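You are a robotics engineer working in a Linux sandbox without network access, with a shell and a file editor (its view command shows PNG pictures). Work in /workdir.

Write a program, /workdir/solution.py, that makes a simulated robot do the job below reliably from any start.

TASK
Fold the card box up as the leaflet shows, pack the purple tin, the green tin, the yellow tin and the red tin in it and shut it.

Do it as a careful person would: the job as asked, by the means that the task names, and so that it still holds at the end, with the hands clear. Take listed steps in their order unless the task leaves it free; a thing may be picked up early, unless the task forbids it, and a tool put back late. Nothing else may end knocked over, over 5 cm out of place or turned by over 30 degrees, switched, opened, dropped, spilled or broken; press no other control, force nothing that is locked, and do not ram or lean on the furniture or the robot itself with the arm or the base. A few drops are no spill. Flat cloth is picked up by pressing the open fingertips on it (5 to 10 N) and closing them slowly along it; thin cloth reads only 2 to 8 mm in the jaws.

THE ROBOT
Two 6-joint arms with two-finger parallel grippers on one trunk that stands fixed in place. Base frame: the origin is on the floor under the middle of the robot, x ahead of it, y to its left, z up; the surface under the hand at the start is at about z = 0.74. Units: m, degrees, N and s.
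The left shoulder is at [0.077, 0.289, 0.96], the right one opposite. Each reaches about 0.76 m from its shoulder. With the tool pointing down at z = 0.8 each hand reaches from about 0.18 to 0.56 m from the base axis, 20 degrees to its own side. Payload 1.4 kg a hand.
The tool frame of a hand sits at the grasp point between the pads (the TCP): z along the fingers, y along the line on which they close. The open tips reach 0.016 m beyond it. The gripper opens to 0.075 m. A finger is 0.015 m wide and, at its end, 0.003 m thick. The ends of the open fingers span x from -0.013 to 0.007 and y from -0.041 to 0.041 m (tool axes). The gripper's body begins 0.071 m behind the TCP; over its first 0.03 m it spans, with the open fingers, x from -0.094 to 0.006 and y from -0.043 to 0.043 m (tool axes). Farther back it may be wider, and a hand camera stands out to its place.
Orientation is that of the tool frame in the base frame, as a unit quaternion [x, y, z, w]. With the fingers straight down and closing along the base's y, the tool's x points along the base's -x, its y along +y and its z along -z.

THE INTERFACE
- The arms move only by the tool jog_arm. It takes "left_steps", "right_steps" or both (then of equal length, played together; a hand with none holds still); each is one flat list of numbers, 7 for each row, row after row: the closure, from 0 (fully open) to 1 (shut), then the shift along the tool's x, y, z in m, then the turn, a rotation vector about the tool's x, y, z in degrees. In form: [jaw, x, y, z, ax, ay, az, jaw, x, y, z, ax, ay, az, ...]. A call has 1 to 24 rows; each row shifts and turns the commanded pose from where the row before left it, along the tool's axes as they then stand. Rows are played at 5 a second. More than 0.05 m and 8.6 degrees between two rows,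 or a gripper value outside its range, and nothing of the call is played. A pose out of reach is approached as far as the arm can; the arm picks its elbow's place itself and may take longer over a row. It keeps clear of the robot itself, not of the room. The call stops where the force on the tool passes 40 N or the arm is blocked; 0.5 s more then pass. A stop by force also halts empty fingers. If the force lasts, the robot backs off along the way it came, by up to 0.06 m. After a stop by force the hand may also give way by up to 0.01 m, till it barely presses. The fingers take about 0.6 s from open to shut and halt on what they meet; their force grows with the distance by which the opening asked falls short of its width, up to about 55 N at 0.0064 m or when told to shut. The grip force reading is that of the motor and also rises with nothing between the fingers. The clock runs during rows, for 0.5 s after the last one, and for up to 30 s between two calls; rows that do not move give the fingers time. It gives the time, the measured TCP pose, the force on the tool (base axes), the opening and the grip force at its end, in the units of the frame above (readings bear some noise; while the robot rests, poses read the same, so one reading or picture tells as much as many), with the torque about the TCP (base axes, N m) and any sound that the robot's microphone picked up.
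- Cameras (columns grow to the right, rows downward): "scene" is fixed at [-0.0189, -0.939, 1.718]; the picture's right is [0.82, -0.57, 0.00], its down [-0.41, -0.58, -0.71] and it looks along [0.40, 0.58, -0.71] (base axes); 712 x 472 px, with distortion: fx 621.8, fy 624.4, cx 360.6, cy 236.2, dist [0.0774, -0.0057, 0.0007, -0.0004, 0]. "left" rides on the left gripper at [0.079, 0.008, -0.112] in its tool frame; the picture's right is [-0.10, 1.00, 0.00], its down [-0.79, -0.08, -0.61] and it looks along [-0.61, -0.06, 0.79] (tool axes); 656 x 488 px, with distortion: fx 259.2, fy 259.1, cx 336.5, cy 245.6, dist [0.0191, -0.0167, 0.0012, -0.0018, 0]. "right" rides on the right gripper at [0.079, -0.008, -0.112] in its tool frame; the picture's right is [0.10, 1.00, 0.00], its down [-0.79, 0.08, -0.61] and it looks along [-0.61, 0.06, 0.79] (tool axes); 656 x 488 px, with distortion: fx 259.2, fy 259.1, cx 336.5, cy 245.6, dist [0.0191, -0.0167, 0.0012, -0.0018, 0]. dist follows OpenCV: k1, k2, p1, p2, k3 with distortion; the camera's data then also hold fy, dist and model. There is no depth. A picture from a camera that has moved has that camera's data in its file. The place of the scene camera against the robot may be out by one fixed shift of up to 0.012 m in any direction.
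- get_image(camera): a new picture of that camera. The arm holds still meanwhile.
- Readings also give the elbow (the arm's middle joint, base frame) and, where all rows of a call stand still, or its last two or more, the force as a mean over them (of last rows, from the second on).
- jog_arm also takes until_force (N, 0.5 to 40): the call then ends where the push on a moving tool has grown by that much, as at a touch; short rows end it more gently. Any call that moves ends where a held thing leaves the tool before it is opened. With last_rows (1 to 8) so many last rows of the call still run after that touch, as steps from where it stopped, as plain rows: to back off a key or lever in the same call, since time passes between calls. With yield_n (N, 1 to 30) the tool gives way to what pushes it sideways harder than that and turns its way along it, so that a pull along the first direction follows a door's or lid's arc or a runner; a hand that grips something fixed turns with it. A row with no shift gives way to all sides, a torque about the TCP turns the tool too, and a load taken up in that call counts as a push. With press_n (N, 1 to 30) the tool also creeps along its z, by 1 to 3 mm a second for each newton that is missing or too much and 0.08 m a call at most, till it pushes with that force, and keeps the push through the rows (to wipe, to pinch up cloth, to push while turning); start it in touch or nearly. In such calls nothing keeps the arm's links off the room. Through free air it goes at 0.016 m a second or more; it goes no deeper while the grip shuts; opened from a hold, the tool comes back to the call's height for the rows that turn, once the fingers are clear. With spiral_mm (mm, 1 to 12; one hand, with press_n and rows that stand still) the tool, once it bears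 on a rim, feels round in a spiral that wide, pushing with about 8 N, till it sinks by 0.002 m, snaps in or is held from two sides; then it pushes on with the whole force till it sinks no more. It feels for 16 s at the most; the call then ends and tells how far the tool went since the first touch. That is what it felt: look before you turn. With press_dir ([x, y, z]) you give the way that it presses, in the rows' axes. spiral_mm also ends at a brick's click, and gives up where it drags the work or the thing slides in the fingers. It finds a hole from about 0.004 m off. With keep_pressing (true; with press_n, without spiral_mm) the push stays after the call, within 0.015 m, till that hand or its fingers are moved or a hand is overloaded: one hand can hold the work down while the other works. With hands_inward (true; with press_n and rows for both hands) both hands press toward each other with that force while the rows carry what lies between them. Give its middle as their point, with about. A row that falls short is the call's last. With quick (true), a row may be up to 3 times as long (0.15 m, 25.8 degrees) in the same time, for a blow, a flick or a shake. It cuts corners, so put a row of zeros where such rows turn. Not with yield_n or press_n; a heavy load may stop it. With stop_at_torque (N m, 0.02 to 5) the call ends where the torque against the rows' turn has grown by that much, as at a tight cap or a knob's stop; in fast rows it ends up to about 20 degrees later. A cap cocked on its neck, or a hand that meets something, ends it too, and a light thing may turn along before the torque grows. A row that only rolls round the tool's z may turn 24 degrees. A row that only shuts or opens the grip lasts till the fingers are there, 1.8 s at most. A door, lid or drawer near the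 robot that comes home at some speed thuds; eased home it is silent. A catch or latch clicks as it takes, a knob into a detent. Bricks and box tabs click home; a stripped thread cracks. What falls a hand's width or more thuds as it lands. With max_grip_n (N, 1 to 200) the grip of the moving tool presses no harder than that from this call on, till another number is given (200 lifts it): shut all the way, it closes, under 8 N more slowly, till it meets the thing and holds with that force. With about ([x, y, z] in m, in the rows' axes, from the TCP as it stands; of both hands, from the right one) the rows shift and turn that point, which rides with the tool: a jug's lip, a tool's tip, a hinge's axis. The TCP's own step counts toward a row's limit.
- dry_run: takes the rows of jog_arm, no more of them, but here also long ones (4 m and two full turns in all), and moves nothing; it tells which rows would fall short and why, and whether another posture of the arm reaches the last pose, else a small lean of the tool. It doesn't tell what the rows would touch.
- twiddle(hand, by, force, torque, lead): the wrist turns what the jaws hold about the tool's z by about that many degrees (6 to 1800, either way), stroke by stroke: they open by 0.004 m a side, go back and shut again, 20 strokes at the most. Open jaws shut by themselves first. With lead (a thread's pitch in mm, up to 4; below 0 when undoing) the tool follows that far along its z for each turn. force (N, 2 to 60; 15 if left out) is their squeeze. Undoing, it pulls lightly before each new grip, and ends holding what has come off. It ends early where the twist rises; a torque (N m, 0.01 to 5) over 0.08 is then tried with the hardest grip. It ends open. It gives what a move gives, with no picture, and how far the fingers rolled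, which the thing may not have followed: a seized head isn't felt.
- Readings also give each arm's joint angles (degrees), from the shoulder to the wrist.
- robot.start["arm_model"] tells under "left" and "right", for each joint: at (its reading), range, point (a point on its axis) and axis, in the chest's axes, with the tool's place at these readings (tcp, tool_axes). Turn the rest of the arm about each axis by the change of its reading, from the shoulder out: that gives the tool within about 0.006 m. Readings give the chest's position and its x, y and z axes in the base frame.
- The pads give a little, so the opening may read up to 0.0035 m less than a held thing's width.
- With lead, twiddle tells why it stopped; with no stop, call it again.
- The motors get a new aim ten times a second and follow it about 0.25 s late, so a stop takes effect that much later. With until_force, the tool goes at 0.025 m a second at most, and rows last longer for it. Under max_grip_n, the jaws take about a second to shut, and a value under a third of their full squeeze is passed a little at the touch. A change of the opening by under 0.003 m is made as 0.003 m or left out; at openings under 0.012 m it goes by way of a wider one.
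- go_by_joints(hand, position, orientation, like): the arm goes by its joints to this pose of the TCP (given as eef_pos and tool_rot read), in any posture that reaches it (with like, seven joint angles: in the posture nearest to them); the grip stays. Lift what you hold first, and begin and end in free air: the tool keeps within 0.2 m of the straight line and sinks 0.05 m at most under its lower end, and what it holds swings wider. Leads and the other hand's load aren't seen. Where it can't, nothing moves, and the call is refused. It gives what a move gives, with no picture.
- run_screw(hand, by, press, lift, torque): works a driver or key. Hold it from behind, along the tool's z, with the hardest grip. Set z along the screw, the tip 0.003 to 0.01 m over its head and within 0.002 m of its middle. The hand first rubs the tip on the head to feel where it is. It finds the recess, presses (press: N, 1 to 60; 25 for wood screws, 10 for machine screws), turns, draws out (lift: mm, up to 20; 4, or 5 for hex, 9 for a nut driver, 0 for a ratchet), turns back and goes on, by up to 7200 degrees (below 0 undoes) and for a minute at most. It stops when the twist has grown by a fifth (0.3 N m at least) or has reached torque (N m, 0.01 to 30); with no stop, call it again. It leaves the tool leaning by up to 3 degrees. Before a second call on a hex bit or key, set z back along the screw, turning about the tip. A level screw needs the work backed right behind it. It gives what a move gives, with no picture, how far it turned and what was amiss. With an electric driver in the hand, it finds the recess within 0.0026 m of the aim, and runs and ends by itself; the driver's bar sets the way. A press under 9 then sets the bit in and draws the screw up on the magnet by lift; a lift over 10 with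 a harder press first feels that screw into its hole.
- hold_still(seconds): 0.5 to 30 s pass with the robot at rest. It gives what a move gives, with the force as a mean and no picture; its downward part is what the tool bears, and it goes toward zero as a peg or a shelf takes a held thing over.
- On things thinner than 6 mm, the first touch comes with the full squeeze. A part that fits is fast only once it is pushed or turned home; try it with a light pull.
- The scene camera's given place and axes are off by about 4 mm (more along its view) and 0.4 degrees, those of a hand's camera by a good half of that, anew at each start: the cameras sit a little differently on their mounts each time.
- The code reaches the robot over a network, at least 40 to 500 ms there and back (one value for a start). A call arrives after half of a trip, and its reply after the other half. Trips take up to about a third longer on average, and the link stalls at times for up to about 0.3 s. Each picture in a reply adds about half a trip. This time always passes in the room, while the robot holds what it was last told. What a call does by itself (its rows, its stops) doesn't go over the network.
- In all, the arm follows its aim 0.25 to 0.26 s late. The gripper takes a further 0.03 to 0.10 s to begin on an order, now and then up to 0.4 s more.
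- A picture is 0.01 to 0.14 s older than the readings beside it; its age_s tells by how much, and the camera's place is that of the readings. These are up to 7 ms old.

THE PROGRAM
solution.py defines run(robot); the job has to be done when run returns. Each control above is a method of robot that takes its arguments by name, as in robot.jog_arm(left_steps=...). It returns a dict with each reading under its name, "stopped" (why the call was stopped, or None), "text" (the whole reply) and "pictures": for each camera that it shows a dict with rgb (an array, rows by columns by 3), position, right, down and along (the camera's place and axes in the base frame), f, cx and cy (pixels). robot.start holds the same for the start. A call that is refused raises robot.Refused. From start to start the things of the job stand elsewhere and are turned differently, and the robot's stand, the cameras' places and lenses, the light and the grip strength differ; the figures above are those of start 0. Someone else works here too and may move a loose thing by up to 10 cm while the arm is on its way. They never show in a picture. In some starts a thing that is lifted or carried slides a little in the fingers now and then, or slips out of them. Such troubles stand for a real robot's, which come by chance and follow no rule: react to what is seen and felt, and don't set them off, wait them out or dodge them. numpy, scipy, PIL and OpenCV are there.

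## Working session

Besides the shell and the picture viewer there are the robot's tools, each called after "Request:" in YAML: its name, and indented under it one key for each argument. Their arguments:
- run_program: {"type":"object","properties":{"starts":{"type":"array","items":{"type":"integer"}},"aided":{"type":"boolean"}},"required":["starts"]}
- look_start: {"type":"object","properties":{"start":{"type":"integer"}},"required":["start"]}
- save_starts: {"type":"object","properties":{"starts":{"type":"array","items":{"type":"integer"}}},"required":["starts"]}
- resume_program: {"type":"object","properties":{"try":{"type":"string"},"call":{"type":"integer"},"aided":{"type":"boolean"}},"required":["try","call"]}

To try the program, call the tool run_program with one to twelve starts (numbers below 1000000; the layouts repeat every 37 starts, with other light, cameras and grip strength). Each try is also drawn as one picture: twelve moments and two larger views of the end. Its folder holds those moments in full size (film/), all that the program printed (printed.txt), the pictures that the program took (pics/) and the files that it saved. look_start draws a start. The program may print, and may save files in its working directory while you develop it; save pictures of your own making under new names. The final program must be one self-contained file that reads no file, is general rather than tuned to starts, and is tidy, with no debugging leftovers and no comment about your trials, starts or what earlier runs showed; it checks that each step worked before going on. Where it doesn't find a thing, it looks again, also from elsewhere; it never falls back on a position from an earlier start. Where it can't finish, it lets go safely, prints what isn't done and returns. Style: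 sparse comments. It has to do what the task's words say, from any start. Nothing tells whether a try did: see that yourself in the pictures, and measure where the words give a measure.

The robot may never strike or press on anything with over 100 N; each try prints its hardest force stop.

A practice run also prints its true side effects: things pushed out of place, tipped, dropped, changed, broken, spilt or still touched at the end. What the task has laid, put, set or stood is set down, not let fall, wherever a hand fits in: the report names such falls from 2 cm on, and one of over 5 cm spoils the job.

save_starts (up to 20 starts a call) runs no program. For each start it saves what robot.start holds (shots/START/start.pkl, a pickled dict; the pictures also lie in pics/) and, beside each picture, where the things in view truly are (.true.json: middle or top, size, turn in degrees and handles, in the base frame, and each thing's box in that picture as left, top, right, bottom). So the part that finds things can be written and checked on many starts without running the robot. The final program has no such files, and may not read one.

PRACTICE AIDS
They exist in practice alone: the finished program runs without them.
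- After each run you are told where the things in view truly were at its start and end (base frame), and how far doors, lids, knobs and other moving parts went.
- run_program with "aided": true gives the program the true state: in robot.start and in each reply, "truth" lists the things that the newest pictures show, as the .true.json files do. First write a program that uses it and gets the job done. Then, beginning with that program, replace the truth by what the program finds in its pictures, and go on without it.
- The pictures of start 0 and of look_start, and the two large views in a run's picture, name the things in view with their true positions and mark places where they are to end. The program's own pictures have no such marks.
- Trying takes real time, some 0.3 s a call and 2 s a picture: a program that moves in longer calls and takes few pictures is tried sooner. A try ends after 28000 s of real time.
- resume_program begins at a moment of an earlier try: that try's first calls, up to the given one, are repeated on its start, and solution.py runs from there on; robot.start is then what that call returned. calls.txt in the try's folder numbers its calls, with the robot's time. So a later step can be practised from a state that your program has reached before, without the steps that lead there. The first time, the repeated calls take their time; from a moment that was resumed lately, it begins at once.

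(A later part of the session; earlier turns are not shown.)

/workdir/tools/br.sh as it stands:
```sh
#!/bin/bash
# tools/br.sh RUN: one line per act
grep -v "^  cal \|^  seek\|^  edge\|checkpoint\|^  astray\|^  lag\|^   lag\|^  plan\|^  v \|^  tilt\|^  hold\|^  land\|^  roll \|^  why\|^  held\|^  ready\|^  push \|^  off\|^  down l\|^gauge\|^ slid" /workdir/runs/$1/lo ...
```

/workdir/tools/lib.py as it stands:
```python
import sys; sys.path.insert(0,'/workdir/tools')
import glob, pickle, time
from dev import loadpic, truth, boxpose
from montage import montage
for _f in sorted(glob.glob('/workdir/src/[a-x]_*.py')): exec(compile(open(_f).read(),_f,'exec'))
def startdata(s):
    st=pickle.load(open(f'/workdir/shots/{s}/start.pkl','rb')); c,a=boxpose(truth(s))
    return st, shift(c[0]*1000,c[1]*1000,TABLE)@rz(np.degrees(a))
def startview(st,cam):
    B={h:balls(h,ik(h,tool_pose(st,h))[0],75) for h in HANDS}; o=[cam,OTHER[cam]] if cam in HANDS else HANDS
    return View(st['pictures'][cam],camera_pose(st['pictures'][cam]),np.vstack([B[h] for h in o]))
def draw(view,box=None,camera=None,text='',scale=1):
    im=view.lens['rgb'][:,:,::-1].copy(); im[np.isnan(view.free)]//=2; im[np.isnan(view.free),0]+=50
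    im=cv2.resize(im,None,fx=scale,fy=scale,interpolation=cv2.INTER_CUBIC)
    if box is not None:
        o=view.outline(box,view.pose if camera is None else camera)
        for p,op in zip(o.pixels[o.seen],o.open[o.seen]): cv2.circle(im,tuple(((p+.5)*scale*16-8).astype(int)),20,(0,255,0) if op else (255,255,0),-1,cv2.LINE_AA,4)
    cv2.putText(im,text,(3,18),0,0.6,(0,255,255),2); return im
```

Request:
run_program:
  starts: [34,12,3]
  aided: true

```text
start 34: the program ran to its end; ended at 1738 s after 888 calls; force stops 0; side effects: none; picture: runs/100_start34/film.png
truly, at the start (base frame, m): card box middle [0.316, -0.121, 0.741], turned -176.0 degrees; purple tin middle [0.234, 0.126, 0.75], turned -47.0 degrees; card box inside top [0.316, -0.123, 0.743], turned -176.0 degrees; green tin middle [0.335, 0.167, 0.75], turned -125.0 degrees; yellow tin middle [0.423, 0.161, 0.75], turned 103.0 degrees; red tin middle [0.518, 0.11, 0.75], turned -74.0 degrees; card box right side middle [0.205, -0.13, 0.741], turned to 0.0 degrees (shut 90.0, open 0.0); card box front wall middle [0.308, -0.009, 0.741], turned to -0.0 degrees (shut 90.0, open 0.0); card box right front ear middle [0.196, -0.018, 0.741], turned to -0.0 degrees (shut 90.0, open 0.0); card box wall top middle [0.305, 0.02, 0.741], turned to -0.0 degrees (shut 90.0, open 0.0); card box back wall middle [0.325, -0.233, 0.741], turned to -0.0 degrees (shut 90.0, open 0.0); card box right back ear middle [0.213, -0.241, 0.741], turned to 0.0 degrees (shut 90.0, open 0.0); card box inner wall middle [0.303, 0.048, 0.741], turned to -0.0 degrees (shut 90.0, open 0.0); card box left side middle [0.428, -0.112, 0.741], turned to 0.0 degrees (shut 90.0, open 0.0); card box left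 front ear middle [0.419, 0.0, 0.741], turned to -0.0 degrees (shut 90.0, open 0.0); card box left back ear middle [0.437, -0.224, 0.741], turned to 0.0 degrees (shut 90.0, open 0.0)
truly, at the end (base frame, m): card box inside top [0.376, 0.066, 0.743], turned 175.0 degrees; card box right front ear middle [0.325, 0.155, 0.767], turned to 89.6 degrees (shut 90.0, open 0.0); card box wall top middle [0.383, 0.151, 0.792], turned to 93.3 degrees (shut 90.0, open 0.0); card box front wall middle [0.383, 0.154, 0.767], turned to 89.5 degrees (shut 90.0, open 0.0); card box inner wall middle [0.382, 0.147, 0.767], turned to 85.8 degrees (shut 90.0, open 0.0); card box lid flap middle [0.382, 0.143, 0.765], turned to 85.1 degrees (shut 90.0, open 0.0); card box right side middle [0.29, 0.074, 0.767], turned to 89.6 degrees (shut 90.0, open 0.0); card box right lid wing middle [0.296, 0.069, 0.769], turned to 96.0 degrees (shut 90.0, open 0.0); card box lid middle [0.375, 0.061, 0.789], turned to 94.6 degrees (shut 90.0, open 0.0); card box back wall middle [0.369, -0.02, 0.767], turned to 87.7 degrees (shut 90.0, open 0.0); card box left lid wing middle [0.455, 0.057, 0.769], turned to 96.0 degrees (shut 90.0, open 0.0); card box left side middle [0.462, 0.061, 0.767], turned to 89.7 degrees (shut 90.0, open 0.0); box leaflet middle [0.633, -0.153, 0.873], turned -88.0 degrees; bronze sculpture middle [0.287, -0.753, 1.132], turned 180.0 degrees
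truly, parts that move: card box right side turns from 90 (shut) to 0 (open) degrees: 0 at the start, 0 to 143.9 on the way, 89.6 at the end; card box front wall turns from 90 (shut) to 0 (open) degrees: -0 at the start, -0.1 to 90.5 on the way, 89.5 at the end; card box right front ear turns from 90 (shut) to 0 (open) degrees: -0 at the start, -20.9 to 156.2 on the way, 89.6 at the end; card box wall top turns from 90 (shut) to 0 (open) degrees: -0 at the start, -0 to 94.9 on the way, 93.3 at the end; card box back wall turns from 90 (shut) to 0 (open) degrees: -0 at the start, -0.3 to 90.5 on the way, 87.7 at the end; card box right back ear turns from 90 (shut) to 0 (open) degrees: 0 at the start, -20.9 to 156.2 on the way, 89.5 at the end; card box inner wall turns from 90 (shut) to 0 (open) degrees: -0 at the start, -0 to 122.4 on the way, 85.8 at the end; card box left side turns from 90 (shut) to 0 (open) degrees: 0 at the start, 0 to 147.2 on the way, 89.7 at the end
STOP left left hand out of reach, approached as far as the arm can: row 1 (row 1: the arm would meet the robot's body; short by 0.006 m and 1.0 degrees)
STOP right right hand out of reach, approached as far as the arm can: row 18 (row 18: the arm would meet the other arm; short by 0.004 m and 0.0 degrees)

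start 12: the program ran to its end; ended at 1829 s after 776 calls; force stops 1, the hardest at 91 N; side effects: none; picture: runs/100_start12/film.png
truly, at the start (base frame, m): card box middle [0.255, -0.097, 0.741], turned 172.0 degrees; purple tin middle [0.21, 0.165, 0.75], turned 78.0 degrees; card box inside top [0.254, -0.099, 0.743], turned 172.0 degrees; green tin middle [0.291, 0.19, 0.75], turned -104.0 degrees; yellow tin middle [0.379, 0.204, 0.75], turned -84.0 degrees; red tin middle [0.467, 0.204, 0.75], turned 150.0 degrees; card box front wall middle [0.271, 0.014, 0.741], turned to -0.0 degrees (shut 90.0, open 0.0); card box wall top middle [0.275, 0.043, 0.741], turned to -0.0 degrees (shut 90.0, open 0.0); card box left side middle [0.366, -0.113, 0.741], turned to 0.0 degrees (shut 90.0, open 0.0); card box left front ear middle [0.382, -0.002, 0.741], turned to -0.0 degrees (shut 90.0, open 0.0); card box inner wall middle [0.279, 0.071, 0.741], turned to -0.0 degrees (shut 90.0, open 0.0); card box right side middle [0.144, -0.081, 0.741], turned to -0.0 degrees (shut 90.0, open 0.0); card box right front ear middle [0.16, 0.03, 0.741], turned to -0.0 degrees (shut 90.0, open 0.0); card box back wall middle [0.239, -0.208, 0.741], turned to -0.0 degrees (shut 90.0, open 0.0); card box left back ear middle [0.349, -0.224, 0.741], turned to 0.0 degrees (shut 90.0, open 0.0); box leaflet middle [0.58, -0.073, 0.873], turned -93.0 degrees
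truly, at the end (base frame, m): card box middle [0.35, -0.053, 0.741], turned -178.0 degrees; purple tin middle [0.203, 0.046, 0.75], turned 109.0 degrees; card box inside top [0.35, -0.055, 0.743], turned -178.0 degrees; green tin middle [0.291, 0.19, 0.75], turned -104.0 degrees; yellow tin middle [0.379, 0.204, 0.75], turned -84.0 degrees; red tin middle [0.467, 0.204, 0.75], turned 150.0 degrees; card box lid flap middle [0.359, -0.323, 0.87], turned to 63.5 degrees (shut 90.0, open 0.0); card box right lid wing middle [0.277, -0.25, 0.827], turned to 98.7 degrees (shut 90.0, open 0.0); card box lid middle [0.356, -0.254, 0.809], turned to -1.5 degrees (shut 90.0, open 0.0); card box left lid wing middle [0.435, -0.244, 0.827], turned to 100.2 degrees (shut 90.0, open 0.0); card box right back ear middle [0.295, -0.14, 0.767], turned to 86.4 degrees (shut 90.0, open 0.0); card box back wall middle [0.353, -0.161, 0.755], turned to 31.4 degrees (shut 90.0, open 0.0); card box left back ear middle [0.411, -0.135, 0.767], turned to 87.9 degrees (shut 90.0, open 0.0); card box right side middle [0.263, -0.056, 0.767], turned to 90.7 degrees (shut 90.0, open 0.0); card box wall top middle [0.347, 0.03, 0.792], turned to 92.7 degrees (shut 90.0, open 0.0); card box left side middle [0.436, -0.05, 0.767], turned to 89.5 degrees (shut 90.0, open 0.0)
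truly, parts that move: card box front wall turns from 90 (shut) to 0 (open) degrees: -0 at the start, -1.9 to 90.5 on the way, 89.5 at the end; card box wall top turns from 90 (shut) to 0 (open) degrees: -0 at the start, -0 to 95.1 on the way, 92.7 at the end; card box left side turns from 90 (shut) to 0 (open) degrees: 0 at the start, 0 to 143.4 on the way, 89.5 at the end; card box left front ear turns from 90 (shut) to 0 (open) degrees: -0 at the start, -20.2 to 157.1 on the way, 90 at the end; card box inner wall turns from 90 (shut) to 0 (open) degrees: -0 at the start, -0 to 125.5 on the way, 86.5 at the end; card box right side turns from 90 (shut) to 0 (open) degrees: -0 at the start, -0 to 147.8 on the way, 90.7 at the end; card box right front ear turns from 90 (shut) to 0 (open) degrees: -0 at the start, -31.8 to 160 on the way, 89.6 at the end; card box back wall turns from 90 (shut) to 0 (open) degrees: -0 at the start, -0.9 to 91.3 on the way, 31.4 at the end
fold the far side: the right hand is held up
STOP right stopped in row 3 (right hand): the force on the tool passed its limit at 91 N (the readings are from after the stop); the commanded pose is now the me
fold the front wall: the right arm was stopped
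STOP right stopped in row 3 (right hand): the arm was blocked; the commanded pose is now the measured one
STOP right stopped in row 16 (right hand): the arm was blocked; the commanded pose is now the measured one
pack the purple tin: found no way to move the purple tin
pack the purple tin: found no way to move the purple tin
STOP right right hand out of reach, approached as far as the arm can: row 3 (row 3: joint 4 at its end (1 is at the shoulder); short by 0.007 m and 0.0 degrees)
pack the purple tin: found no way to move the purple tin
STOP right right hand out of reach, approached as far as the arm can: row 1 (row 1: joint 4 at its end (1 is at the shoulder); short by 0.011 m and 0.0 degrees)
pack the purple tin: found no way to move the purple tin
STOP right right hand out of reach, approached as far as the arm can: row 1 (row 1: joint 4 at its end (1 is at the shoulder); short by 0.01 m and 0.0 degrees)
pack the purple tin: found no way to move the purple tin
STOP left left hand out of reach, approached as far as the arm can: row 3 (row 3: joint 4 at its end (1 is at the shoulder); short by 0.01 m and 0.0 degrees)
STOP right right hand out of reach, approached as far as the arm can: row 1 (row 1: joint 4 at its end (1 is at the shoulder); short by 0.011 m and 0.0 degrees)
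NOT DONE pack the purple tin it did not work out
STOP left left hand out of reach, approached as far as the arm can: row 1 (row 1: joint 4 at its end (1 is at the shoulder); short by 0.013 m and 1.0 degrees)
STOP right right hand out of reach, approached as far as the arm can: row 1 (row 1: joint 4 at its end (1 is at the shoulder); short by 0.011 m and 0.0 degrees)

start 3: the program ran to its end; ended at 1882 s after 936 calls; force stops 0; side effects: pastille tin was dropped, not set down; purple tin was let fall 7 cm into its place; picture: runs/100_start3/film.png
truly, at the start (base frame, m): card box middle [0.369, -0.141, 0.741], turned -176.0 degrees; purple tin middle [0.235, 0.179, 0.75], turned 81.0 degrees; card box inside top [0.369, -0.143, 0.743], turned -176.0 degrees; green tin middle [0.335, 0.126, 0.75], turned -106.0 degrees; yellow tin middle [0.421, 0.127, 0.75], turned -72.0 degrees; red tin middle [0.504, 0.153, 0.75], turned -85.0 degrees; card box right side middle [0.257, -0.15, 0.741], turned to 0.0 degrees (shut 90.0, open 0.0); card box front wall middle [0.361, -0.029, 0.741], turned to -0.0 degrees (shut 90.0, open 0.0); card box right front ear middle [0.249, -0.037, 0.741], turned to -0.0 degrees (shut 90.0, open 0.0); card box wall top middle [0.359, 0.0, 0.741], turned to -0.0 degrees (shut 90.0, open 0.0); card box inner wall middle [0.357, 0.028, 0.741], turned to -0.0 degrees (shut 90.0, open 0.0); card box back wall middle [0.377, -0.253, 0.741], turned to -0.0 degrees (shut 90.0, open 0.0); card box left side middle [0.481, -0.133, 0.741], turned to 0.0 degrees (shut 90.0, open 0.0); card box right back ear middle [0.266, -0.261, 0.741], turned to 0.0 degrees (shut 90.0, open 0.0); card box left front ear middle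 [0.473, -0.021, 0.741], turned to -0.0 degrees (shut 90.0, open 0.0); card box left back ear middle [0.489, -0.244, 0.741], turned to 0.0 degrees (shut 90.0, open 0.0)
truly, at the end (base frame, m): card box middle [0.399, -0.031, 0.741], turned 166.0 degrees; card box inside top [0.399, -0.033, 0.743], turned 166.0 degrees; card box back wall middle [0.378, -0.116, 0.767], turned to 87.7 degrees (shut 90.0, open 0.0); card box lid middle [0.398, -0.038, 0.789], turned to 94.6 degrees (shut 90.0, open 0.0); card box wall top middle [0.42, 0.049, 0.792], turned to 92.8 degrees (shut 90.0, open 0.0); card box front wall middle [0.421, 0.053, 0.767], turned to 89.5 degrees (shut 90.0, open 0.0); card box right lid wing middle [0.32, -0.016, 0.769], turned to 94.1 degrees (shut 90.0, open 0.0); card box inner wall middle [0.419, 0.046, 0.767], turned to 86.4 degrees (shut 90.0, open 0.0); card box lid flap middle [0.418, 0.041, 0.765], turned to 85.1 degrees (shut 90.0, open 0.0); card box right side middle [0.316, -0.01, 0.767], turned to 90.3 degrees (shut 90.0, open 0.0); card box left lid wing middle [0.476, -0.056, 0.769], turned to 94.7 degrees (shut 90.0, open 0.0); card box left side middle [0.483, -0.053, 0.767], turned to 90.7 degrees (shut 90.0, open 0.0); box leaflet middle [0.633, -0.182, 0.873], turned -93.0 degrees; bronze sculpture middle [0.287, -0.753, 1.132], turned 180.0 degrees
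truly, parts that move: card box right side turns from 90 (shut) to 0 (open) degrees: 0 at the start, 0 to 144.7 on the way, 90.3 at the end; card box front wall turns from 90 (shut) to 0 (open) degrees: -0 at the start, -0.1 to 90.6 on the way, 89.5 at the end; card box right front ear turns from 90 (shut) to 0 (open) degrees: -0 at the start, -23.1 to 153.2 on the way, 89.6 at the end; card box wall top turns from 90 (shut) to 0 (open) degrees: -0 at the start, -0 to 95.1 on the way, 92.8 at the end; card box inner wall turns from 90 (shut) to 0 (open) degrees: -0 at the start, -0 to 125.2 on the way, 86.4 at the end; card box back wall turns from 90 (shut) to 0 (open) degrees: -0 at the start, -0.2 to 90.9 on the way, 87.7 at the end; card box left side turns from 90 (shut) to 0 (open) degrees: 0 at the start, 0 to 145.2 on the way, 90.7 at the end; card box right back ear turns from 90 (shut) to 0 (open) degrees: 0 at the start, -23 to 157.4 on the way, 89.5 at the end
fold the far side: the right hand is held up
STOP left left hand out of reach, approached as far as the arm can: row 1 (row 1: the arm would meet the robot's body; short by 0.006 m and 1.0 degrees)
fold the front wall: the box has been moved
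fold the far wing: the right hand is held up
STOP left left hand out of reach, approached as far as the arm can: row 10 (row 10: joint 4 at its end (1 is at the shoulder); short by 0.015 m and 7.0 degrees)
STOP left left hand out of reach, approached as far as the arm can: row 1 (row 1: joint 4 at its end (1 is at the shoulder); short by 0.007 m and 0.0 degrees)
pack the purple tin: the left arm was stopped
```

```bash
cd /workdir; tools/br.sh 100_start12 . 130
```

```text
 |box [243 -107] -10 top [[113.0, -481.0], [490.0, 257.0]]
== far side | u -17.2 [63 63 0 63 62 62 61 50] fs=8 | I #79 r 91/107 37/36 fs=9/8 ffe=-0/0 fbe=0/0
== far side |fold the far side: the r hand is held up | I #101 l 85/131 38/42 fs=15/19 ffe=-3/0 fbe=1/0
== far side | over fs=143 ffe=-19 fbe=-19 | worked fs=143 ffe=-20 fbe=-20 [-8 4 -25] [-2 0 1] [-32 -51.4 26.5] | worked fs=143 ffe=-20 fbe=-20 [-7 4 -26] [-2 0 1] [-34.2 -51.8 25.2] | I #134 l 149/180 65/72 fs=85/85 ffe=-7/-8 fbe=-7/-8
== near side | arrange -inf -> 0.13 ('far side', array([360., -68]), -5) | I #145 l 125/143 fs=82/85 | u -18.3 [65 65 0 65 64 64 63 62 61 60] fs=85 ns=44 | I #167 r 137/150 43/43 ns=18/20 nfe=0/0 nbe=1/0 fs=80/85
== near side | arrange -10.05 -> -0.27 ('far side', array([350., -104]), 5) | I #177 l 114/139  | over fs=85 ns=144 nfe=-22 nbe=-22 | worked fs=85 ns=147 nfe=-29 nbe=-29 [4 3 -17] [2 -1 -0] [-35.5 48.5 25.7] | worked fs=85 ns=148 nfe=-32 nbe=-32 [4 3 -15] [2 -1 -0] [-34.1 48.2 24.9] | I #207 r 150/177 59/76 ns=85/87 nfe=-13/-14 nbe=-12/-14
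== inner | u -17.2 [64 64 0 64 64 63 63 62 62 61 60] top=15 inner=33 | I #229 r 157/195 18/23 inner=11/12 ffe=-11/-8
== inner | arrange 0.23 -> -0.01 None | over top=20 ffe=-8 inner=80 | I #254 r 145/169 26/29 top=0/8 inner=49/43 ns=83/87 nbe=-10/-14 fs=80/85 ffe=-12/-8
== near front ear | arrange -inf -> 0.20 ('near side', array([360., -44]), -5) | I #264 l 125/171 top=0/8 inner=49/43 fs=82/85 | over top=8 fs=85 inner=43 ns=87 nfe=160 | I #291 l 112/155 5/23 top=0/8 inner=49/43 nfe=48/88 fs=81/85 | I #293 l 111/129 15/23 top=0/8 inner=50/43 nfe=87/88
== far front ear | arrange -0.42 -> 0.13 ('near side', array([340., -44]), 0) | I #302 l 178/229 ns=81/87 nfe=91/88 nbe=-10/-14 fbe=-11/-8 | over top=8 ffe=157 inner=43 ns=87 fbe=-8 nbe=-14 | I #328 l 143/198 14/23 top=0/8 inner=51/43 ns=85/87 nfe=86/88 ffe=88/87 | I #330 l 161/192 16/23 top=0/8 inner=48/43 ns=87/87 nbe=-15/-14 ffe=87/87
== front wall | arrange -inf -> -1.06 ('near side', array([340., -44]), -15) | I #340 r 157/178 top=0/7 inner=50/42 | slack [0 -0 -1] | rolled w 9.2 front=90 top=57 fs=88 inner=121 |STOP r stopped in row 3 (right hand): the force on the tool passed its limit at 91 N (the readings are from after the stop); the c | at call 398 ['act1800', 'roll_front1439', 'latch1453', 'press1223'] q [40 81 13 83 -18 -39] now [38 82 16 81 -30 -34] trunk 2.89  |fold the front wall: the r arm was stopped |STOP r stopped in row 3 (right hand): the arm was blocked; the commanded pose is now the measured one | at call 401 ['carry_on1999', 'front1802', 'until1693', 'withdraw889'] q [38 81 16 81 -29 -33] now [38 80 18 79 -29 -33] trunk 2.9 |STOP r stopped in row 16 (right hand): the arm was blocked; the commanded pose is now the measured one | at call 406 ['<lambda>1802', 'I1122', 'go786', 'travel797'] q [26 6 127 19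 -42 -84] now [26 5 128 18 -41 -84] trunk 9.08 F [1 -0  | I #414 r 122/134 62/70 front=89/90 top=93/93 inner=88/86
== near back ear | arrange -0.25 -> -0.03 ('near side', array([360., -44]), -5) | I #426 l 201/231 ns=93/90 | over nbe=158 | I #453 r 105/143 18/23 nbe=83/87
== far back ear | arrange -1.09 -> 0.17 ('near side', array([360., 28]), -20) | I #463 l 183/255  | over ns=91 fbe=163 | I #491 r 139/159 16/23 inner=90/86 ns=88/91 fs=84/90 fbe=87/89
== back wall | wall 2.1 l[-1 95 27] F[-2 -7 0] r[18 -230 8] F[-2 3 -27] | over t91 front=90 fs=90 inner=86 back=91 fbe=111 | I #522 r 171/214 17/37 front=86/90 inner=90/86 back=37/35 | I #524 r 186/231 41/45 front=86/90 inner=91/86 back=36/35
== lay the lid flat | I #543 r 176/201 46/49 front=86/90 inner=92/86 back=1/0 ns=87/91 nbe=84/87
== near wing | arrange -inf -> 0.22 ('near side', array([370., -44]), -5) | I #553 l 224/270 front=91/90 inner=91/86 ns=85/91 | u -28.1 [68 67 67 0 66 66 65 64 62 60] t1 fs=90 inner=86 ns=91 nw=48 | I #575 r 184/215 18/19 nw=17/22
== near wing | arrange -0.11 -> 0.04 ('near side', array([350., -56]), 0) | I #585 l 136/194 fbe=84/88 | over t2 inner=86 back=2 fbe=88 lid=0 nw=172 | I #610 r 245/274 32/39 nw=98/99 fbe=89/88
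== far wing | u -33.3 [68 68 0 68 67 66 65 63 59] t1 lid=0 fw=42 | I #629 l 113/139 21/21 fw=16/19
== far wing | over t1 inner=86 fbe=88 lid=0 fw=172 | I #653 l 103/109 21/21 fs=84/90 fw=96/100
== tuck | u -27.0 [65 65 0 65 64 64 63 60 56] t1 fs=90 fw=100 tuck=44 | I #673 l 166/198 14/16 tuck=22/19 fs=85/90 fw=95/100
== tuck | over t1 fs=90 inner=86 fw=100 tuck=117 | I #695 r 258/289 24/26 tuck=66/65 ns=87/91 fs=86/90 fw=96/100
== back wall | wall -2.1 l[2 88 39] F[2 -6 -2] r[-15 -233 6] F[-2 2 -25] | over t105 fs=90 inner=86 ns=91 back=90 lid=14 fw=100 | I #728 r 228/270 65/85 inner=92/86 back=32/90~ fs=84/90 fw=96/100
== fetch the purple tin | arrange -0.33 -> -0.47 None | tin purple 0.68 [-5 0.6] | tin purple 0.67 [-1.7 -2.8]
== pack the purple tin | arrange -inf -> -inf None |pack the purple tin: found no way to move the purple tin
== pack the purple tin | arrange -inf -> -inf None |pack the purple tin: found no way to move the purple tin |STOP r right hand out of reach, approached as far as the arm can: row 3 (row 3: joint 4 at its end (1 is at the shoulder); short b | at call 753 ['tin1860', 'until1693', 'withdraw894', 'move722'] q [-10 3 85 89 -3 -10] now [-9 3 87 87 -3 -9] trunk 12.07 F [-0 -0
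== pack the purple tin | arrange -inf -> -inf None |pack the purple tin: found no way to move the purple tin |STOP r right hand out of reach, approached as far as the arm can: row 1 (row 1: joint 4 at its end (1 is at the shoulder); short b | at call 757 ['tin1860', 'until1693', 'withdraw894', 'move722'] q [-10 3 84 89 -3 -11] now [-9 3 88 87 -3 -10] trunk 12.06 F [-2 -
== pack the purple tin | arrange -inf -> -inf None |pack the purple tin: found no way to move the purple tin |STOP r right hand out of reach, approached as far as the arm can: row 1 (row 1: joint 4 at its end (1 is at the shoulder); short b | at call 761 ['tin1860', 'until1693', 'withdraw894', 'move722'] q [-10 3 85 89 -3 -11] now [-9 2 88 87 -3 -10] trunk 12.07 F [1 -0
== pack the purple tin | arrange -inf -> -inf None |pack the purple tin: found no way to move the purple tin |STOP l left hand out of reach, approached as far as the arm can: row 3 (row 3: joint 4 at its end (1 is at the shoulder); short by | at call 763 ['tin1860', 'until1693', 'withdraw894', 'move722'] q [-20 10 96 90 34 -60] now [-21 10 98 87 34 -61] trunk 10.16 F [- |STOP r right hand out of reach, approached as far as the arm can: row 1 (row 1: joint 4 at its end (1 is at the shoulder); short b | at call 765 ['tin1860', 'until1693', 'withdraw894', 'move722'] q [-10 3 85 89 -3 -11] now [-9 2 88 87 -3 -10] trunk 12.07 F [-2 0 |NOT DONE pack the purple tin it did not work out |STOP l left hand out of reach, approached as far as the arm can: row 1 (row 1: joint 4 at its end (1 is at the shoulder); short by | at call 767 ['run2005', 'carry_on2001', 'withdraw894', 'move722'] q [-20 10 96 90 34 -60] now [-21 10 98 87 34 -61] trunk 10.19 F |STOP r right hand out of reach, approached as far as the arm can: row 1 (row 1: joint 4 at its end (1 is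 at the shoulder); short b | at call 769 ['run2005', 'carry_on2001', 'withdraw894', 'move722'] q [-10 3 85 89 -3 -11] now [-9 2 88 87 -3 -11] trunk 12.07 F [- | end top=93 fs=90 fw=100 {'front': 90, 'top': 93, 'fs': 90, 'ffe': 90, 'inner': 86, 'ns': 91, 'nfe': 90, 'back': 31, 'fbe': 88, 'l
```

```bash
cd /workdir && grep -n -A28 '== pack the purple' runs/100_start3/log.txt | cut -c1-230 | head -50; grep -B3 -A3 'fetch the purple' runs/100_start3/log.txt | cut -c1-200
```

```text
307:== pack the purple tin
308-  plan move the purple tin 0.75 cost 0.30 left
309-  roll [15] tilt [12] spin [-60]
310-  tin purple 0.69 [-0.4  2.1]
311-STOP left left hand out of reach, approached as far as the arm can: row 10 (row 10: joint 4 at its end (1 is at the shoulder); short by 0.015 m and 7.0 degrees)
312-  at call 817 ['perform1700', 'bring1585', 'go786', 'travel797'] q [-44.  78.  13.  96.  10. -46.] now [-44.  69.  31.  86.   8. -39.] trunk 3.49 F [ 3. -4.  1.] w 54
313-STOP left left hand out of reach, approached as far as the arm can: row 1 (row 1: joint 4 at its end (1 is at the shoulder); short by 0.007 m and 0.0 degrees)
314-  at call 818 ['until1689', 'perform1700', 'bring1592', 'move722'] q [-43.  70.  26.  91.   8. -39.] now [-43.  68.  31.  87.   8. -39.] trunk 5.02 F [-3.  2. -0.] w 54
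315-pack the purple tin: the left arm was stopped
316-  seek purple tin [ 373. -153.] 0.00
317-  astray left True [ 0.1  0.8  1.4 -3.2 -0.5  0.8]
318-  astray left False [-0.2  0.7 -0.1 -0.3 -0.1 -0.1]
319-  seek purple tin [355. -59.] 0.64
320-  checkpoint 826 cpu 602
321-== pack the green tin
322-  plan move the green tin 1.02 cost 0.00 right
323-  roll [150] tilt [0] spin [0]
324-  astray right True [ 0.1  1.  -1.4  0.7  0.5 -0.2]
325-  astray right False [-0.1  0.2 -0.5  1.   0.4 -0.2]
326-  tin green 0.69 [-1.8  2.2]
327-  held w 53.8 d(-2 1 0.1) top=93 inner=86 fw=96
328-  land right -12 F -0.4 -> -9.1 [ 0.8  0.6 -5.3] sag 0.6
329-  tin green 0.71 [-0.2  2. ]
330-  checkpoint 847 cpu 603
331-== pack the yellow tin
332-  plan move the yellow tin 0.60 cost 0.16 left
333-  roll [-60] tilt [0] spin [60]
334-  tin yellow 0.67 [0.2 4.1]
335-  held w 54.3 d(-2 1 0.1) top=93 inner=86
```

```bash
cd /workdir && grep -A40 '== fold the front wall' runs/100_start12/log.txt | grep -v '^ slid' | cut -c1-260 | head -40; sed -n '392,408p' runs/100_start12/calls.txt; ls runs/100_start12/pics | sed -n '1,200p' | grep -E '^0?(39|40)' | head; cat src/a_kin.py | sed -n '95,209p'
```

```text
== fold the front wall
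  arrange -inf -> -1.06 ('near side', array([340., -44.]), -15)
  plan slide the box 1.50 cost 0.00 right
  look #333 right 46/72 fix [ 0.7 -1.7  1.6] d(0 -0 0.8) top=0/8 inner=49/43 ns=84/87
  inspect #340 right 157/178 fix [ 2.  -2.   2.5] d(3 2 -0.5) top=0/7 inner=50/42
  plan press the tabs home 0.33 cost 1.62 work 0.33 hold 0.99 gap 0.58
  plan fold the front wall 0.48 cost 0.32 work 0.48 hold 0.66 gap 0.59
  v [15] facing [-1] cant [0] [-45]
  look #342 left 177/252 fix [ 2.4  3.3 -2.1] d(3 -2 0.0) top=0/7 inner=49/42
  land right -0.5 F -1.5 -> -8.3 [-1.3  1.2  3.3] sag 1.7
  hold right [ -3. -66.   7.] tilt 12 [ -1.  -1. -24.]
   lag left 2 [ 0.  7. -4.] [-0. -1.  1.]
  slack [ 0. -0. -1.]
  rolled w 9.2  d(2 -2 0.6) front=90 top=57 fs=88 inner=121
  astray right True [ 2.2  6.6 -2.8  3.1  7.6  0.9]
  astray right False [ 0.2  0.  -0.6  0.6  1.   0.8]
  look #393 right 80/88 fix [1.6 6.3 3. ] d(0 -6 -0.9) t1 
  land right -0.5 F -0.2 -> -5.2 [6.2 7.  5.3] sag 0.5
STOP right stopped in row 3 (right hand): the force on the tool passed its limit at 91 N (the readings are from after the stop); the commanded pose is now the measured one
  at call 398 ['act1800', 'roll_front1439', 'latch1453', 'press1223'] q [ 40.  81.  13.  83. -18. -39.] now [ 38.  82.  16.  81. -30. -34.] trunk 2.89 F [ 13.  11. -37.] w 0
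fold the front wall: the right arm was stopped
STOP right stopped in row 3 (right hand): the arm was blocked; the commanded pose is now the measured one
  at call 401 ['carry_on1999', 'front1802', 'until1693', 'withdraw889'] q [ 38.  81.  16.  81. -29. -33.] now [ 38.  80.  18.  79. -29. -33.] trunk 2.93 F [1. 1. 2.] w 12
  astray left True [-1.1  2.4 -2.1  0.7 -0.2  1. ]
  astray left False [-0.   0.  -0.3  0.3 -0.1  0.1]
STOP right stopped in row 16 (right hand): the arm was blocked; the commanded pose is now the measured one
  at call 406 ['<lambda>1802', 'inspect1122', 'go786', 'travel797'] q [ 26.   6. 127.  19. -42. -84.] now [ 26.   5. 128.  18. -41. -84.] trunk 9.08 F [ 1. -0.  0.] w 12
  astray right True [ 0.1 -0.1  0.6 -1.8 -0.1 -0.4]
  astray right False [-0.  -0.2  0.4 -0.4 -0.4 -0.3]
  inspect #414 right 122/134 62/70 fix [16.  38.9  3.3] d(4 -2 -0.9) front=89/90 top=93/93 inner=88/86
  checkpoint 414 cpu 222
== fold the near back ear
  arrange -0.25 -> -0.03 ('near side', array([360., -44.]), -5)
  plan slide the box 1.50 cost 0.00 left
  astray left True [-0.5 -0.4  0.1 -0.1 -0.4 -0.3]
  astray left False [-0.  -0.2 -0.1  0.1 -0.5 -0.3]
  look #419 left 118/158 fix [ 3.2 -0.  -0.1] d(1 -1 0.5) 
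392 947.0 s jog_arm
393 947.4 s get_image
394 949.8 s jog_arm
395 951.3 s jog_arm
396 952.9 s jog_arm
397 954.5 s jog_arm
398 956.8 s jog_arm
399 958.4 s jog_arm
400 960.1 s jog_arm
401 962.2 s jog_arm
402 964.0 s jog_arm
403 968.0 s jog_arm
404 969.2 s go_by_joints
405 970.6 s jog_arm
406 975.3 s jog_arm
407 976.9 s jog_arm
408 979.1 s jog_arm
039_right.json
039_right.png
def grid(*axes):
    """All combinations of the values, one column for each axis."""
    return [a.reshape(-1, 1) for a in np.meshgrid(*axes, indexing='ij')]


def along(T, *vector):
    return (T[..., :3, :3] @ np.stack(np.broadcast_arrays(*vector), -1)[..., None].astype(float))[..., 0]


def placed(R, point):
    """Poses turned as R that have this point of the tool at R's origin."""
    return R @ shift(*np.moveaxis(-np.asarray(point, float), -1, 0))


def yaw_of(T):
    return atan(T[..., 1, 0], T[..., 0, 0])


DOWN = ry(180)


def ori(roll=0, tilt=0, toward=0):
    """Fingers down, rolled about the vertical, then the tips leaned by tilt toward a heading."""
    return rz(toward) @ ry(-tilt) @ rz(roll - toward) @ DOWN


# The arms. Joint angles are in the right arm's sense for both.

UPPER, FORE, FORE_BEND, WRIST = 264.0, np.hypot(245, 60), atan(60, 245), 74.0
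TOOL = ry(90) @ shift(43.9, 0, 166.3)
LOWEST = np.array([-148, -88, 2, -88, -88, -118])
HIGHEST = np.array([148, 118, 175, 88, 88, 118])
STIFFNESS = np.array([5760.0, 6110, 4890, 244, 244, 192])
STICTION = np.array([0.08, 0.2, 0.1, 0.4, 0.42, 0.5])
FLEX = np.array([0.25, 0.38, 0.38, 0.18, 0.18, 0.05])
GAPE = 75.0
TIP = np.array([0, 0, 16.0])


def shoulder(hand):
    return shift(60, 300 * SIDE[hand], 960)


def chain(hand, q):
    """The frame of each joint, and the tool's."""
    q = np.moveaxis(q, -1, 0)
    frames = [shoulder(hand) @ rz(q[0])]
    for link in (shift(20) @ ry(q[1]), shift(z=UPPER) @ ry(q[2]), shift(-60, 0, 245) @ ry(q[3] - 90),
                 shift(WRIST) @ rz(-q[4]), rx(q[5]), TOOL):
        frames.append(frames[-1] @ link)
    return frames


def fk(hand, q):
    return chain(hand, q)[-1]


def ik(hand, T):
    """Joint angles for a tool pose, and how far the wrist is within full stretch."""
    hub = inv(shoulder(hand)) @ T @ inv(TOOL)
    x, y, z = np.moveaxis(hub[..., :3, 3], -1, 0)
    yaw = atan(y, x)
    M = rz(-yaw) @ hub
    pitch = (atan(-M[..., 2, 0], M[..., 0, 0]) + 90) % 360 - 90
    swing = -np.degrees(np.arcsin(np.clip(M[..., 1, 0], -1, 1)))
    M = rz(swing) @ ry(-pitch) @ M
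    r, z = np.hypot(x, y) - 20 - WRIST * cos(pitch), z + WRIST * sin(pitch)
    bend = np.degrees(np.arccos(np.clip((r * r + z * z - UPPER ** 2 - FORE ** 2) / (2 * UPPER * FORE), -1, 1)))
    lift, elbow = atan(r, z) - atan(FORE * sin(bend), UPPER + FORE * cos(bend)), bend + FORE_BEND
    q = np.stack([yaw, lift, elbow, pitch + 90 - lift - elbow, swing, atan(M[..., 2, 1], M[..., 1, 1])], -1)
    return q, UPPER + FORE - np.hypot(r, z)


def compliance(hand, q, point):
    """How far each joint yields for each newton along x, y and z at a point of the tool."""
    frames = chain(hand, q)
    place = (frames[-1] @ shift(*np.moveaxis(point, -1, 0)))[..., :3, 3]
    levers = [sign * np.cross(F[..., :3, axis], place - F[..., :3, 3])
              for F, axis, sign in zip(frames, (2, 1, 1, 1, 2, 0), (1, 1, 1, 1, -1, 1))]
    return np.stack(levers, -2) / STIFFNESS[:, None]


def tool_pose(reply, hand):
    return frame(Rotation.from_quat(reply[hand + '_tool_rot']).as_matrix(), np.multiply(reply[hand + '_eef_pos'], 1000))


def camera_pose(picture):
    u, _, v = np.linalg.svd(np.array([picture['right'], picture['down'], picture['along']], float).T)
    return frame(u @ v, np.multiply(picture['position'], 1000))


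# A hand as balls: x, y, z, radius, and with which finger (-1, 0, 1) the ball moves.
FINGER = [(14, 1.8, (5, -1, -6)), (8, 2.5, (4.5, -4, -12)), (0, 3.2, (4, -7, -18)), (-9, 4.5, (2.5, -12, -26)),
          (-20, 6, (1, -12, -24, -36)), (-33, 8.5, (-1.5, -18, -34, -50)), (-52, 12, (-5, -28, -51, -74))]
BALLS = np.array([(x, s * r, z, r, s) for z, r, xs in FINGER for x in xs for s in (-1, 1)]
                 + [(x, y, -72 if y else -85, 14, 0) for x in (-7, -44, -81) for y in (-30, 0, 30)]
                 + [(-44, 0, z, 31, 0) for z in (-105, -135, -166)] + [(79, 0, -125, 22, 0), (35, 0, -115, 18, 0)])
# The robot's own check for collisions takes the gripper, the wrist and the elbow to be larger than they are: link, x, y, z, radius.
PADDING = [(6, x, y, -67, 10) for x in (-5, -85) for y in (-52, 52)] + [(3, 80, 0, 72, 33), (3, 0, 0, 0, 53), (2, -50, 0, 15, 70)]
RADII = np.r_[BALLS[:, 3], [42] * 3, [40] * 7, [ball[4] for ball in PADDING]]
REAL = np.arange(len(RADII)) < len(RADII) - len(PADDING)
FROM_TIP = np.r_[norm(BALLS[:, [0, 2]] - TIP[[0, 2]], axis=1), [200] * 10, [90] * 4, [200] * 3]
BULKY = (RADII > 8) | np.r_[np.isin(BALLS[:, 0], (-4, -24)), [False] * 17]
ON_FINGER = np.r_[BALLS[:, 4] != 0, [False] * 17]


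def balls(hand, q, width):
    frames = chain(hand, q)
    tool = frames[-1]
    spread = (np.asarray(width)[..., None] / 2 * BALLS[:, 4])[..., None] * tool[..., None, :3, 1]
    wrist = apply(frames[3], [(WRIST, 0, 50), (35, 0, 50), (0, 0, 0)])
    fore = apply(frames[2], [(-60, 0, z) for z in (200, 150, 100, 50)] + [(0, 0, 0)])
    upper = apply(frames[1], [(0, 0, 200), (0, 0, 130)])
    padding = [apply(frames[link], [centre]) for link, *centre, _ in PADDING]
    return np.concatenate([apply(tool, BALLS[:, :3]) + spread, wrist, fore, upper, *padding], -2)
```

```bash
cd /workdir && grep -E '^  (look|inspect) #' runs/100_start12/log.txt | awk '{print $1,$2,$3,$4}' > /dev/null; grep -E '^  (look|inspect) #' runs/100_start12/log.txt | sed 's/  */ /g' | grep -o '#[0-9]* [a-z]* .*fix \[[^]]*\]' | sed 's/ [0-9/ ]* fix//' | tr '\n' ';' | cut -c1-2500; echo; cat tools/maps.py; tools/br.sh 100_start34 . 100 | cut -c1-420
```

```text
#62 right [1.4 1.6 1.5];#79 right [-2.8 0.1 0.8];#82 right [-1.4 3.5 1.7];#101 left [ 6.1 -5.6 -0.6];#105 right [-7.3 4.7 0.8];#134 left [-1.7 -8.7 0.8];#137 right [4.5 1.4 1.2];#145 left [-5.1 5. 0.6];#148 right [-2.5 -3.7 2.6];#167 right [-2. -1.7 1.3];#169 right [2.5 1.2 1. ];#177 left [-4. 6.6 -0.3];#180 right [-6.7 -1.8 1.6];#207 right [ 1.3 1.3 -0.2];#209 right [-3.5 -2.8 1.9];#229 right [ 2.1 -3.8 2.6];#232 left [ 0.2 2.3 -2.4];#254 right [-0.8 2.1 1.5];#257 left [5.9 0.8 1.4];#264 left [-0.8 -0.7 -0.5];#266 left [-1.8 -3.2 -1.4];#291 left [-3. 3.7 0.2];#293 left [ 0.3 1.6 -0.8];#295 left [-0.2 2.6 -0.1];#302 left [2.6 5.5 1.3];#304 left [ 2.1 -6.6 -1.6];#328 left [ 3.9 -1.6 -1.8];#330 left [-0.4 -0.9 -0.3];#333 right [ 0.7 -1.7 1.6];#340 right [ 2. -2. 2.5];#342 left [ 2.4 3.3 -2.1];#393 right [1.6 6.3 3. ];#414 right [16. 38.9 3.3];#419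 left [ 3.2 -0. -0.1];#426 left [-4.3 7.6 3.2];#428 right [ 3.5 -1.9 1.7];#453 right [-1.3 -1.1 1.3];#456 left [5.7 0.2 0.3];#463 left [-1.9 0.4 -0.8];#465 right [0.7 3. 2.4];#491 right [-1.3 -2. 1.9];#493 left [ 1.1 0. -2.6];#522 right [ 1.6 -0.2 -0. ];#524 right [3.2 0.3 0.4];#543 right [2. 1.9 0.9];#546 left [ 1.5 0.9 -1.2];#553 left [0.5 6.6 1.1];#556 right [ 0.8 -10.2 1.2];#575 right [-2.2 -0. 1.6];#578 left [ 1.6 6.3 -0.6];#585 left [-3.4 -3.5 1.2];#587 right [-1.2 0.8 0.8];#610 right [ 1.4 -6.7 0.8];#612 right [ 4. 7.3 -0.2];#629 left [-6.5 -5.5 -1. ];#631 right [0.4 2.1 0.7];#653 left [1.6 2.5 1.7];#656 right [-3.1 -6.4 0.5];#673 left [ 7.6 -1.3 1.3];#675 right [-8.2 -1.2 0.4];#695 right [-1. -0.4 -0.1];#697 left [ 6.1 -1.4 -3.2];#728 right [-1. 0.1 -0.1];

"""python3 tools/maps.py ACT [yaws]: merit of an act over box x (rows) and y (columns)."""
exec(open('/workdir/tools/lib.py').read())
import builtins
print=lambda *a,**k:None
S={'near side':86,'far side':86}; FE=S|{'near front ear':88,'far front ear':88}; F={k:90 for k in FE}|LATCHED; T=F|{'near back ear':88,'far back ear':88}; W=T|{'near wing':100,'far wing':100}; K=W|{'tuck':64,'back':29}
ACTS=dict(pNS=({},lambda g:g.pry('near side',LENGTHS['near side'],family('near side')+('base',),[-25,0,25],[17,22,27,32])),
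 pFS=({},lambda g:g.pry('far side',LENGTHS['far side'],family('far side')+('base',),[-25,0,25],[17,22,27,32])),
 NS=({'near side':19},lambda g:g.sweep('near side',148)),FS=({'far side':19},lambda g:g.sweep('far side',148)),
 NFE=(S,lambda g:g.fold_ear('near front ear',152)),FFE=(S|{'near front ear':88},lambda g:g.fold_ear('far front ear',152)),
 pF=(FE,lambda g:g.pry('top',60,ROLL,[-47,-15,0,15,47],[32,37])),pF0=({},lambda g:g.pry('top',60,ROLL,[-47,-15,0,15,47],[32,37])),F=(FE|dict(top=6,inner=6),lambda g:g.roll_front()),
 NBE=(F,lambda g:g.fold_ear('near back ear',152)),FBE=(F|{'near back ear':88},lambda g:g.fold_ear('far back ear',152)),
 B=(T,lambda g:g.fold_back()),flat=(T|{'back':29},lambda g:g.press_flat()),
 pNW=(T,lambda g:g.pry('near wing',LENGTHS['near wing'],('near wing','lid'),[-25,0,25],[17,22,27,32])),pFW=(T,lambda g:g.pry('far wing',LENGTHS['far wing'],('far wing','lid'),[-25,0,25],[17,22,27,32])),
 NW=(T|{'near wing':19},lambda g:g.sweep('near wing',174)),FW=(T|{'near wing':100,'far wing':19},lambda g:g.sweep('far wing',174)),
 pT=(W,lambda g:g.pry('tuck',LENGTHS['tuck'],('tuck','lid'),[-25,0,25],[17,22,27,32])),TK=(W|{'tuck':19},lambda g:g.sweep('tuck',112)),
 B2=(W|{'tuck':64},lambda g:g.fold_back()),L=(K,lambda g:g.shut()))
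def job(x,y,yaw,angles,lf=200):
    g=Job(type('R',(),{'start':ST})); g.box=Box(shift(x,y,TABLE)@rz(yaw),dict(angles)); g.fixtures.update(leaflet=leaflet_solid(shift(x+lf,y-80,TABLE)),wall=wall_solid(min(y-480,-443))); g.top=np.array([(0,-900),(900,900)]); return g
ST=startdata(1)[0]
def value(act,x,y,yaw):
    g=job(x,y,yaw,ACTS[act][0])
    try: next(ACTS[act][1](g)); return min(g.merits)
    except Unreachable: return None
if __name__=='__main__':
    XS,YS=range(470,289,-30),range(80,-241,-40)
    if sys.argv[1]=='why':
        print=builtins.print; Job.explain=9
        value(sys.argv[2],*map(float,sys.argv[3:6])); sys.exit()
    for act in sys.argv[1].split(','):
        yaws=[int(a) for a in sys.argv[2:]] or [-15,0,15]; t=time.time()
        out=[]
        for x in XS:
            out.append('%d '%x+'|'.join(''.join('.' if v is None else 'x' if v<-1 else '-' if v<0 else str(min(int(v*10),9)) for v in [value(act,x,y,yaw) for y in YS]) for yaw in yaws))
        builtins.print(act,'y 80..-240 yaws',yaws,'%.1fs'%((time.time()-t)/len(XS)/len(YS)/len(yaws))); builtins.print('\n'.join(out),flush=True)
 |box [303 -127] 3 top [[153.0, -528.0], [523.0, 213.0]]
== far side | u -19.7 [67 67 0 67 66 66 65 36] fs=7 | I #62 r 97/101 32/33 fs=7/7 ffe=0/0 fbe=-0/0
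== far side | u -17.8 [64 64 0 64 63 62 62 61 55 54] fs=44 | I #85 r 130/137 44/44 fs=19/18 ffe=-1/0 fbe=1/0
== far side | over fs=144 ffe=-20 fbe=-20 | worked fs=146 ffe=-27 fbe=-27 [-4 2 -14] [-0 -2 1] [-35.2 -48.6 24.8] | worked fs=147 ffe=-29 fbe=-29 [-5 1 -13] [-0 -2 1] [-36.1 -48.3 24.9] | I #117 l 136/151 39/46 fs=85/86 ffe=-9/-12 fbe=-10/-12
== near side | arrange -inf -> 0.07 ('far side', array([370., -92]), -5) | I #127 r 143/161  | u -19.1 [66 66 0 66 65 64 64 63] ns=32 | I #148 l 162/190 36/39 ns=12/11 nfe=-3/0 nbe=-0/0~
== near side | arrange -0.48 -> -0.15 ('far side', array([370., -128]), 0) | I #159 l 127/149  | over ns=140 nfe=-11 nbe=-11 | worked ns=137 nfe=-6 nbe=-6 [2 -1 -11] [-1 -1 -2] [-22 48.8 21.4] | worked ns=137 nfe=-6 nbe=-6 [2 -1 -11] [-1 -1 -2] [-23.2 50.6 22 ] | I #191 l 122/128 35/38 ns=79/80 nfe=1/-1 nbe=-1/-1 fs=82/86
== near side | over ns=144 nfe=-21 nbe=-21 fs=86 | worked ns=144 nfe=-21 nbe=-21 fs=86 [2 0 -15] [-1 -1 -2] [-29.5 49.3 23.2] | worked ns=143 nfe=-19 nbe=-19 fs=86 [2 -0 -13] [-1 -1 -2] [-29.5 49.2 23.8] | I #219 l 182/214 65/73 ns=85/85 nfe=-7/-8 nbe=-7/-8
== inner | u -16.3 [64 64 0 64 63 63 62 62 61 60 59] top=16 inner=33 fs=86 | route l lack 0.25 [0.7 -2.01] | I #245 l 131/186 23/27 inner=12/12
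== inner | arrange 0.13 -> -0.11 None | over top=21 nbe=-8 inner=81 | I #271 r 114/136 12/20 top=0/8 inner=50/42 fs=82/86 | I #273 r 143/167 26/30 top=0/8 inner=46/42 fs=82/86
== near front ear | route l lack 0.56 [0.7 -1.77] | over nfe=156 top=8 inner=42 fs=86 | I #300 l 116/144 15/23 top=0/8 inner=47/42 nfe=83/84
== far front ear | over top=8 inner=42 ffe=158 | I #327 l 184/226 11/23 top=0/8 inner=47/42 ffe=87/86 | I #329 l 137/177 16/23 top=0/8 inner=48/42 ffe=85/86
== front wall | arrange -0.22 -> -0.44 None | rolled w 9.6 ns=88 front=90 nfe=90 top=57 inner=121 fs=88 ffe=90 | pressed [1.2 -52.4 56.9] [-1 -0 -34]  | down 3 w 8.6 [1 -1 -15] [-1 -0 -33]  | down 6 w 8.8 [6 -3 -25] [-2 -1 -32]  | down 9 w 8.8 [7 -3 -27] [-4 -1 -33] heard: click, click | clicked top=82 inner=98 |STOP l left hand out of reach, approached as far as the arm can: row 1 (row 1: the arm would meet th | at 
== near back ear | arrange -0.15 -> 0.36 ('near side', array([370., 16]), -5) | I #430 l 149/186 fs=86/90 | over nbe=156 fs=90 | I #458 r 102/110 21/23 nbe=82/84
== far back ear | over fbe=163 | I #487 r 184/200 20/23 inner=89/85 fbe=85/87
== back wall | wall -0.8 l[-0 90 35] F[-0 -3 -0] r[-2 -231 2] F[-2 2 -24] | over t92 front=90 back=90 nbe=90 inner=85 fbe=90 | I #520 r 230/261 66/77 front=86/90 inner=90/85 back=31/32
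== lay the lid flat | I #544 r 166/198 40/46 back=1/0
== near wing | u -27.0 [65 65 0 64 64 63 62 60 56] t1 inner=85 nw=44 | I #565 r 203/235 21/20 nw=12/19
== near wing | arrange 0.07 -> 0.28 ('near side', array([390., -20]), -5) | I #575 l 154/226 inner=90/85 nw=14/19 | over t1 top=94 inner=86 nw=172 | I #603 r 224/255 34/39 nw=97/97
== far wing | u -27.7 [65 64 64 0 63 63 62 60 59 58] t1 top=94 nbe=84 fs=90 fw=42 | I #625 r 171/200 21/21 fw=19/18
== far wing | arrange -0.34 -> 0.08 ('near side', array([380., -8]), -10) | I #635 l 208/238 inner=89/86 | over t1 fw=172 |STOP r right hand out of reach, approached as far as the arm can: row 18 (row 18: the arm would meet | at call 663 ['I1122', 'go784', 'park791', 'travel797'] q [-4 -1 109 68 1 -3] now [-4 0 108 69 1 -4] | I #675 l 184/217 18/21 top=90/94 fw=91/97
== tuck | u -26.2 [67 66 66 0 65 64 64 61 60 44] t2 top=94 fw=97 tuck=32 | I #698 r 219/271 22/26 top=90/94 tuck=12/16 fw=93/97
== tuck | over t2 inner=86 fw=97 tuck=111 | I #723 r 199/227 25/26 tuck=60/60
== back wall | wall -2.6 l[-1 87 43] F[1 -2 -1] r[-17 -234 3] F[-1 1 -23] | over t94 back=90 nbe=90 inner=86 lid=3 fw=97 | I #756 r 212/255 79/89 inner=91/86 back=31/90~
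== pack the purple tin | tin purple 0.69 [2.2 0.3] | tin purple 0.68 [0.9 0.3]
== pack the green tin | tin green 0.44 [4.2 -1.9] | tin green 0.54 [4 -2.6]
== pack the yellow tin | tin yellow 0.71 [4.4 -1.5] | tin yellow 0.61 [0.4 0.6]
== pack the red tin | arrange -0.30 -> 0.19 ('near side', array([370., 64]), -5) | I #814 l 133/192 inner=91/86 | tin red 0.43 [5.8 -3 ] | tin red 0.56 [4.2 -4.8]
== shut the lid | swept l[-2 92 42] F[0 0 0] r[-18 -23 78] F[1 2 -2] top=93 back=90 nbe=90 inner=86 lid=70 | pushed l[-2 75 59] F[1 -3 3] r[-20 -25 79] F[-1 3 -11] top=93 nbe=90 inner=86 tuck=105 | home l[-1 117 60] F[-1 0 1] r[-20 -20 54] F[-3 2 -21] top=93 nbe=90 inner=86 nw=96 lid=92 tuck=88 | I #886 l 118/137 51/51 inner=91/86 back=91/90~ lid=91/95 tuck=87/85 | end back=88 nbe=90 inner=86 nw=96 lid=95 {'ns': 90, 
```

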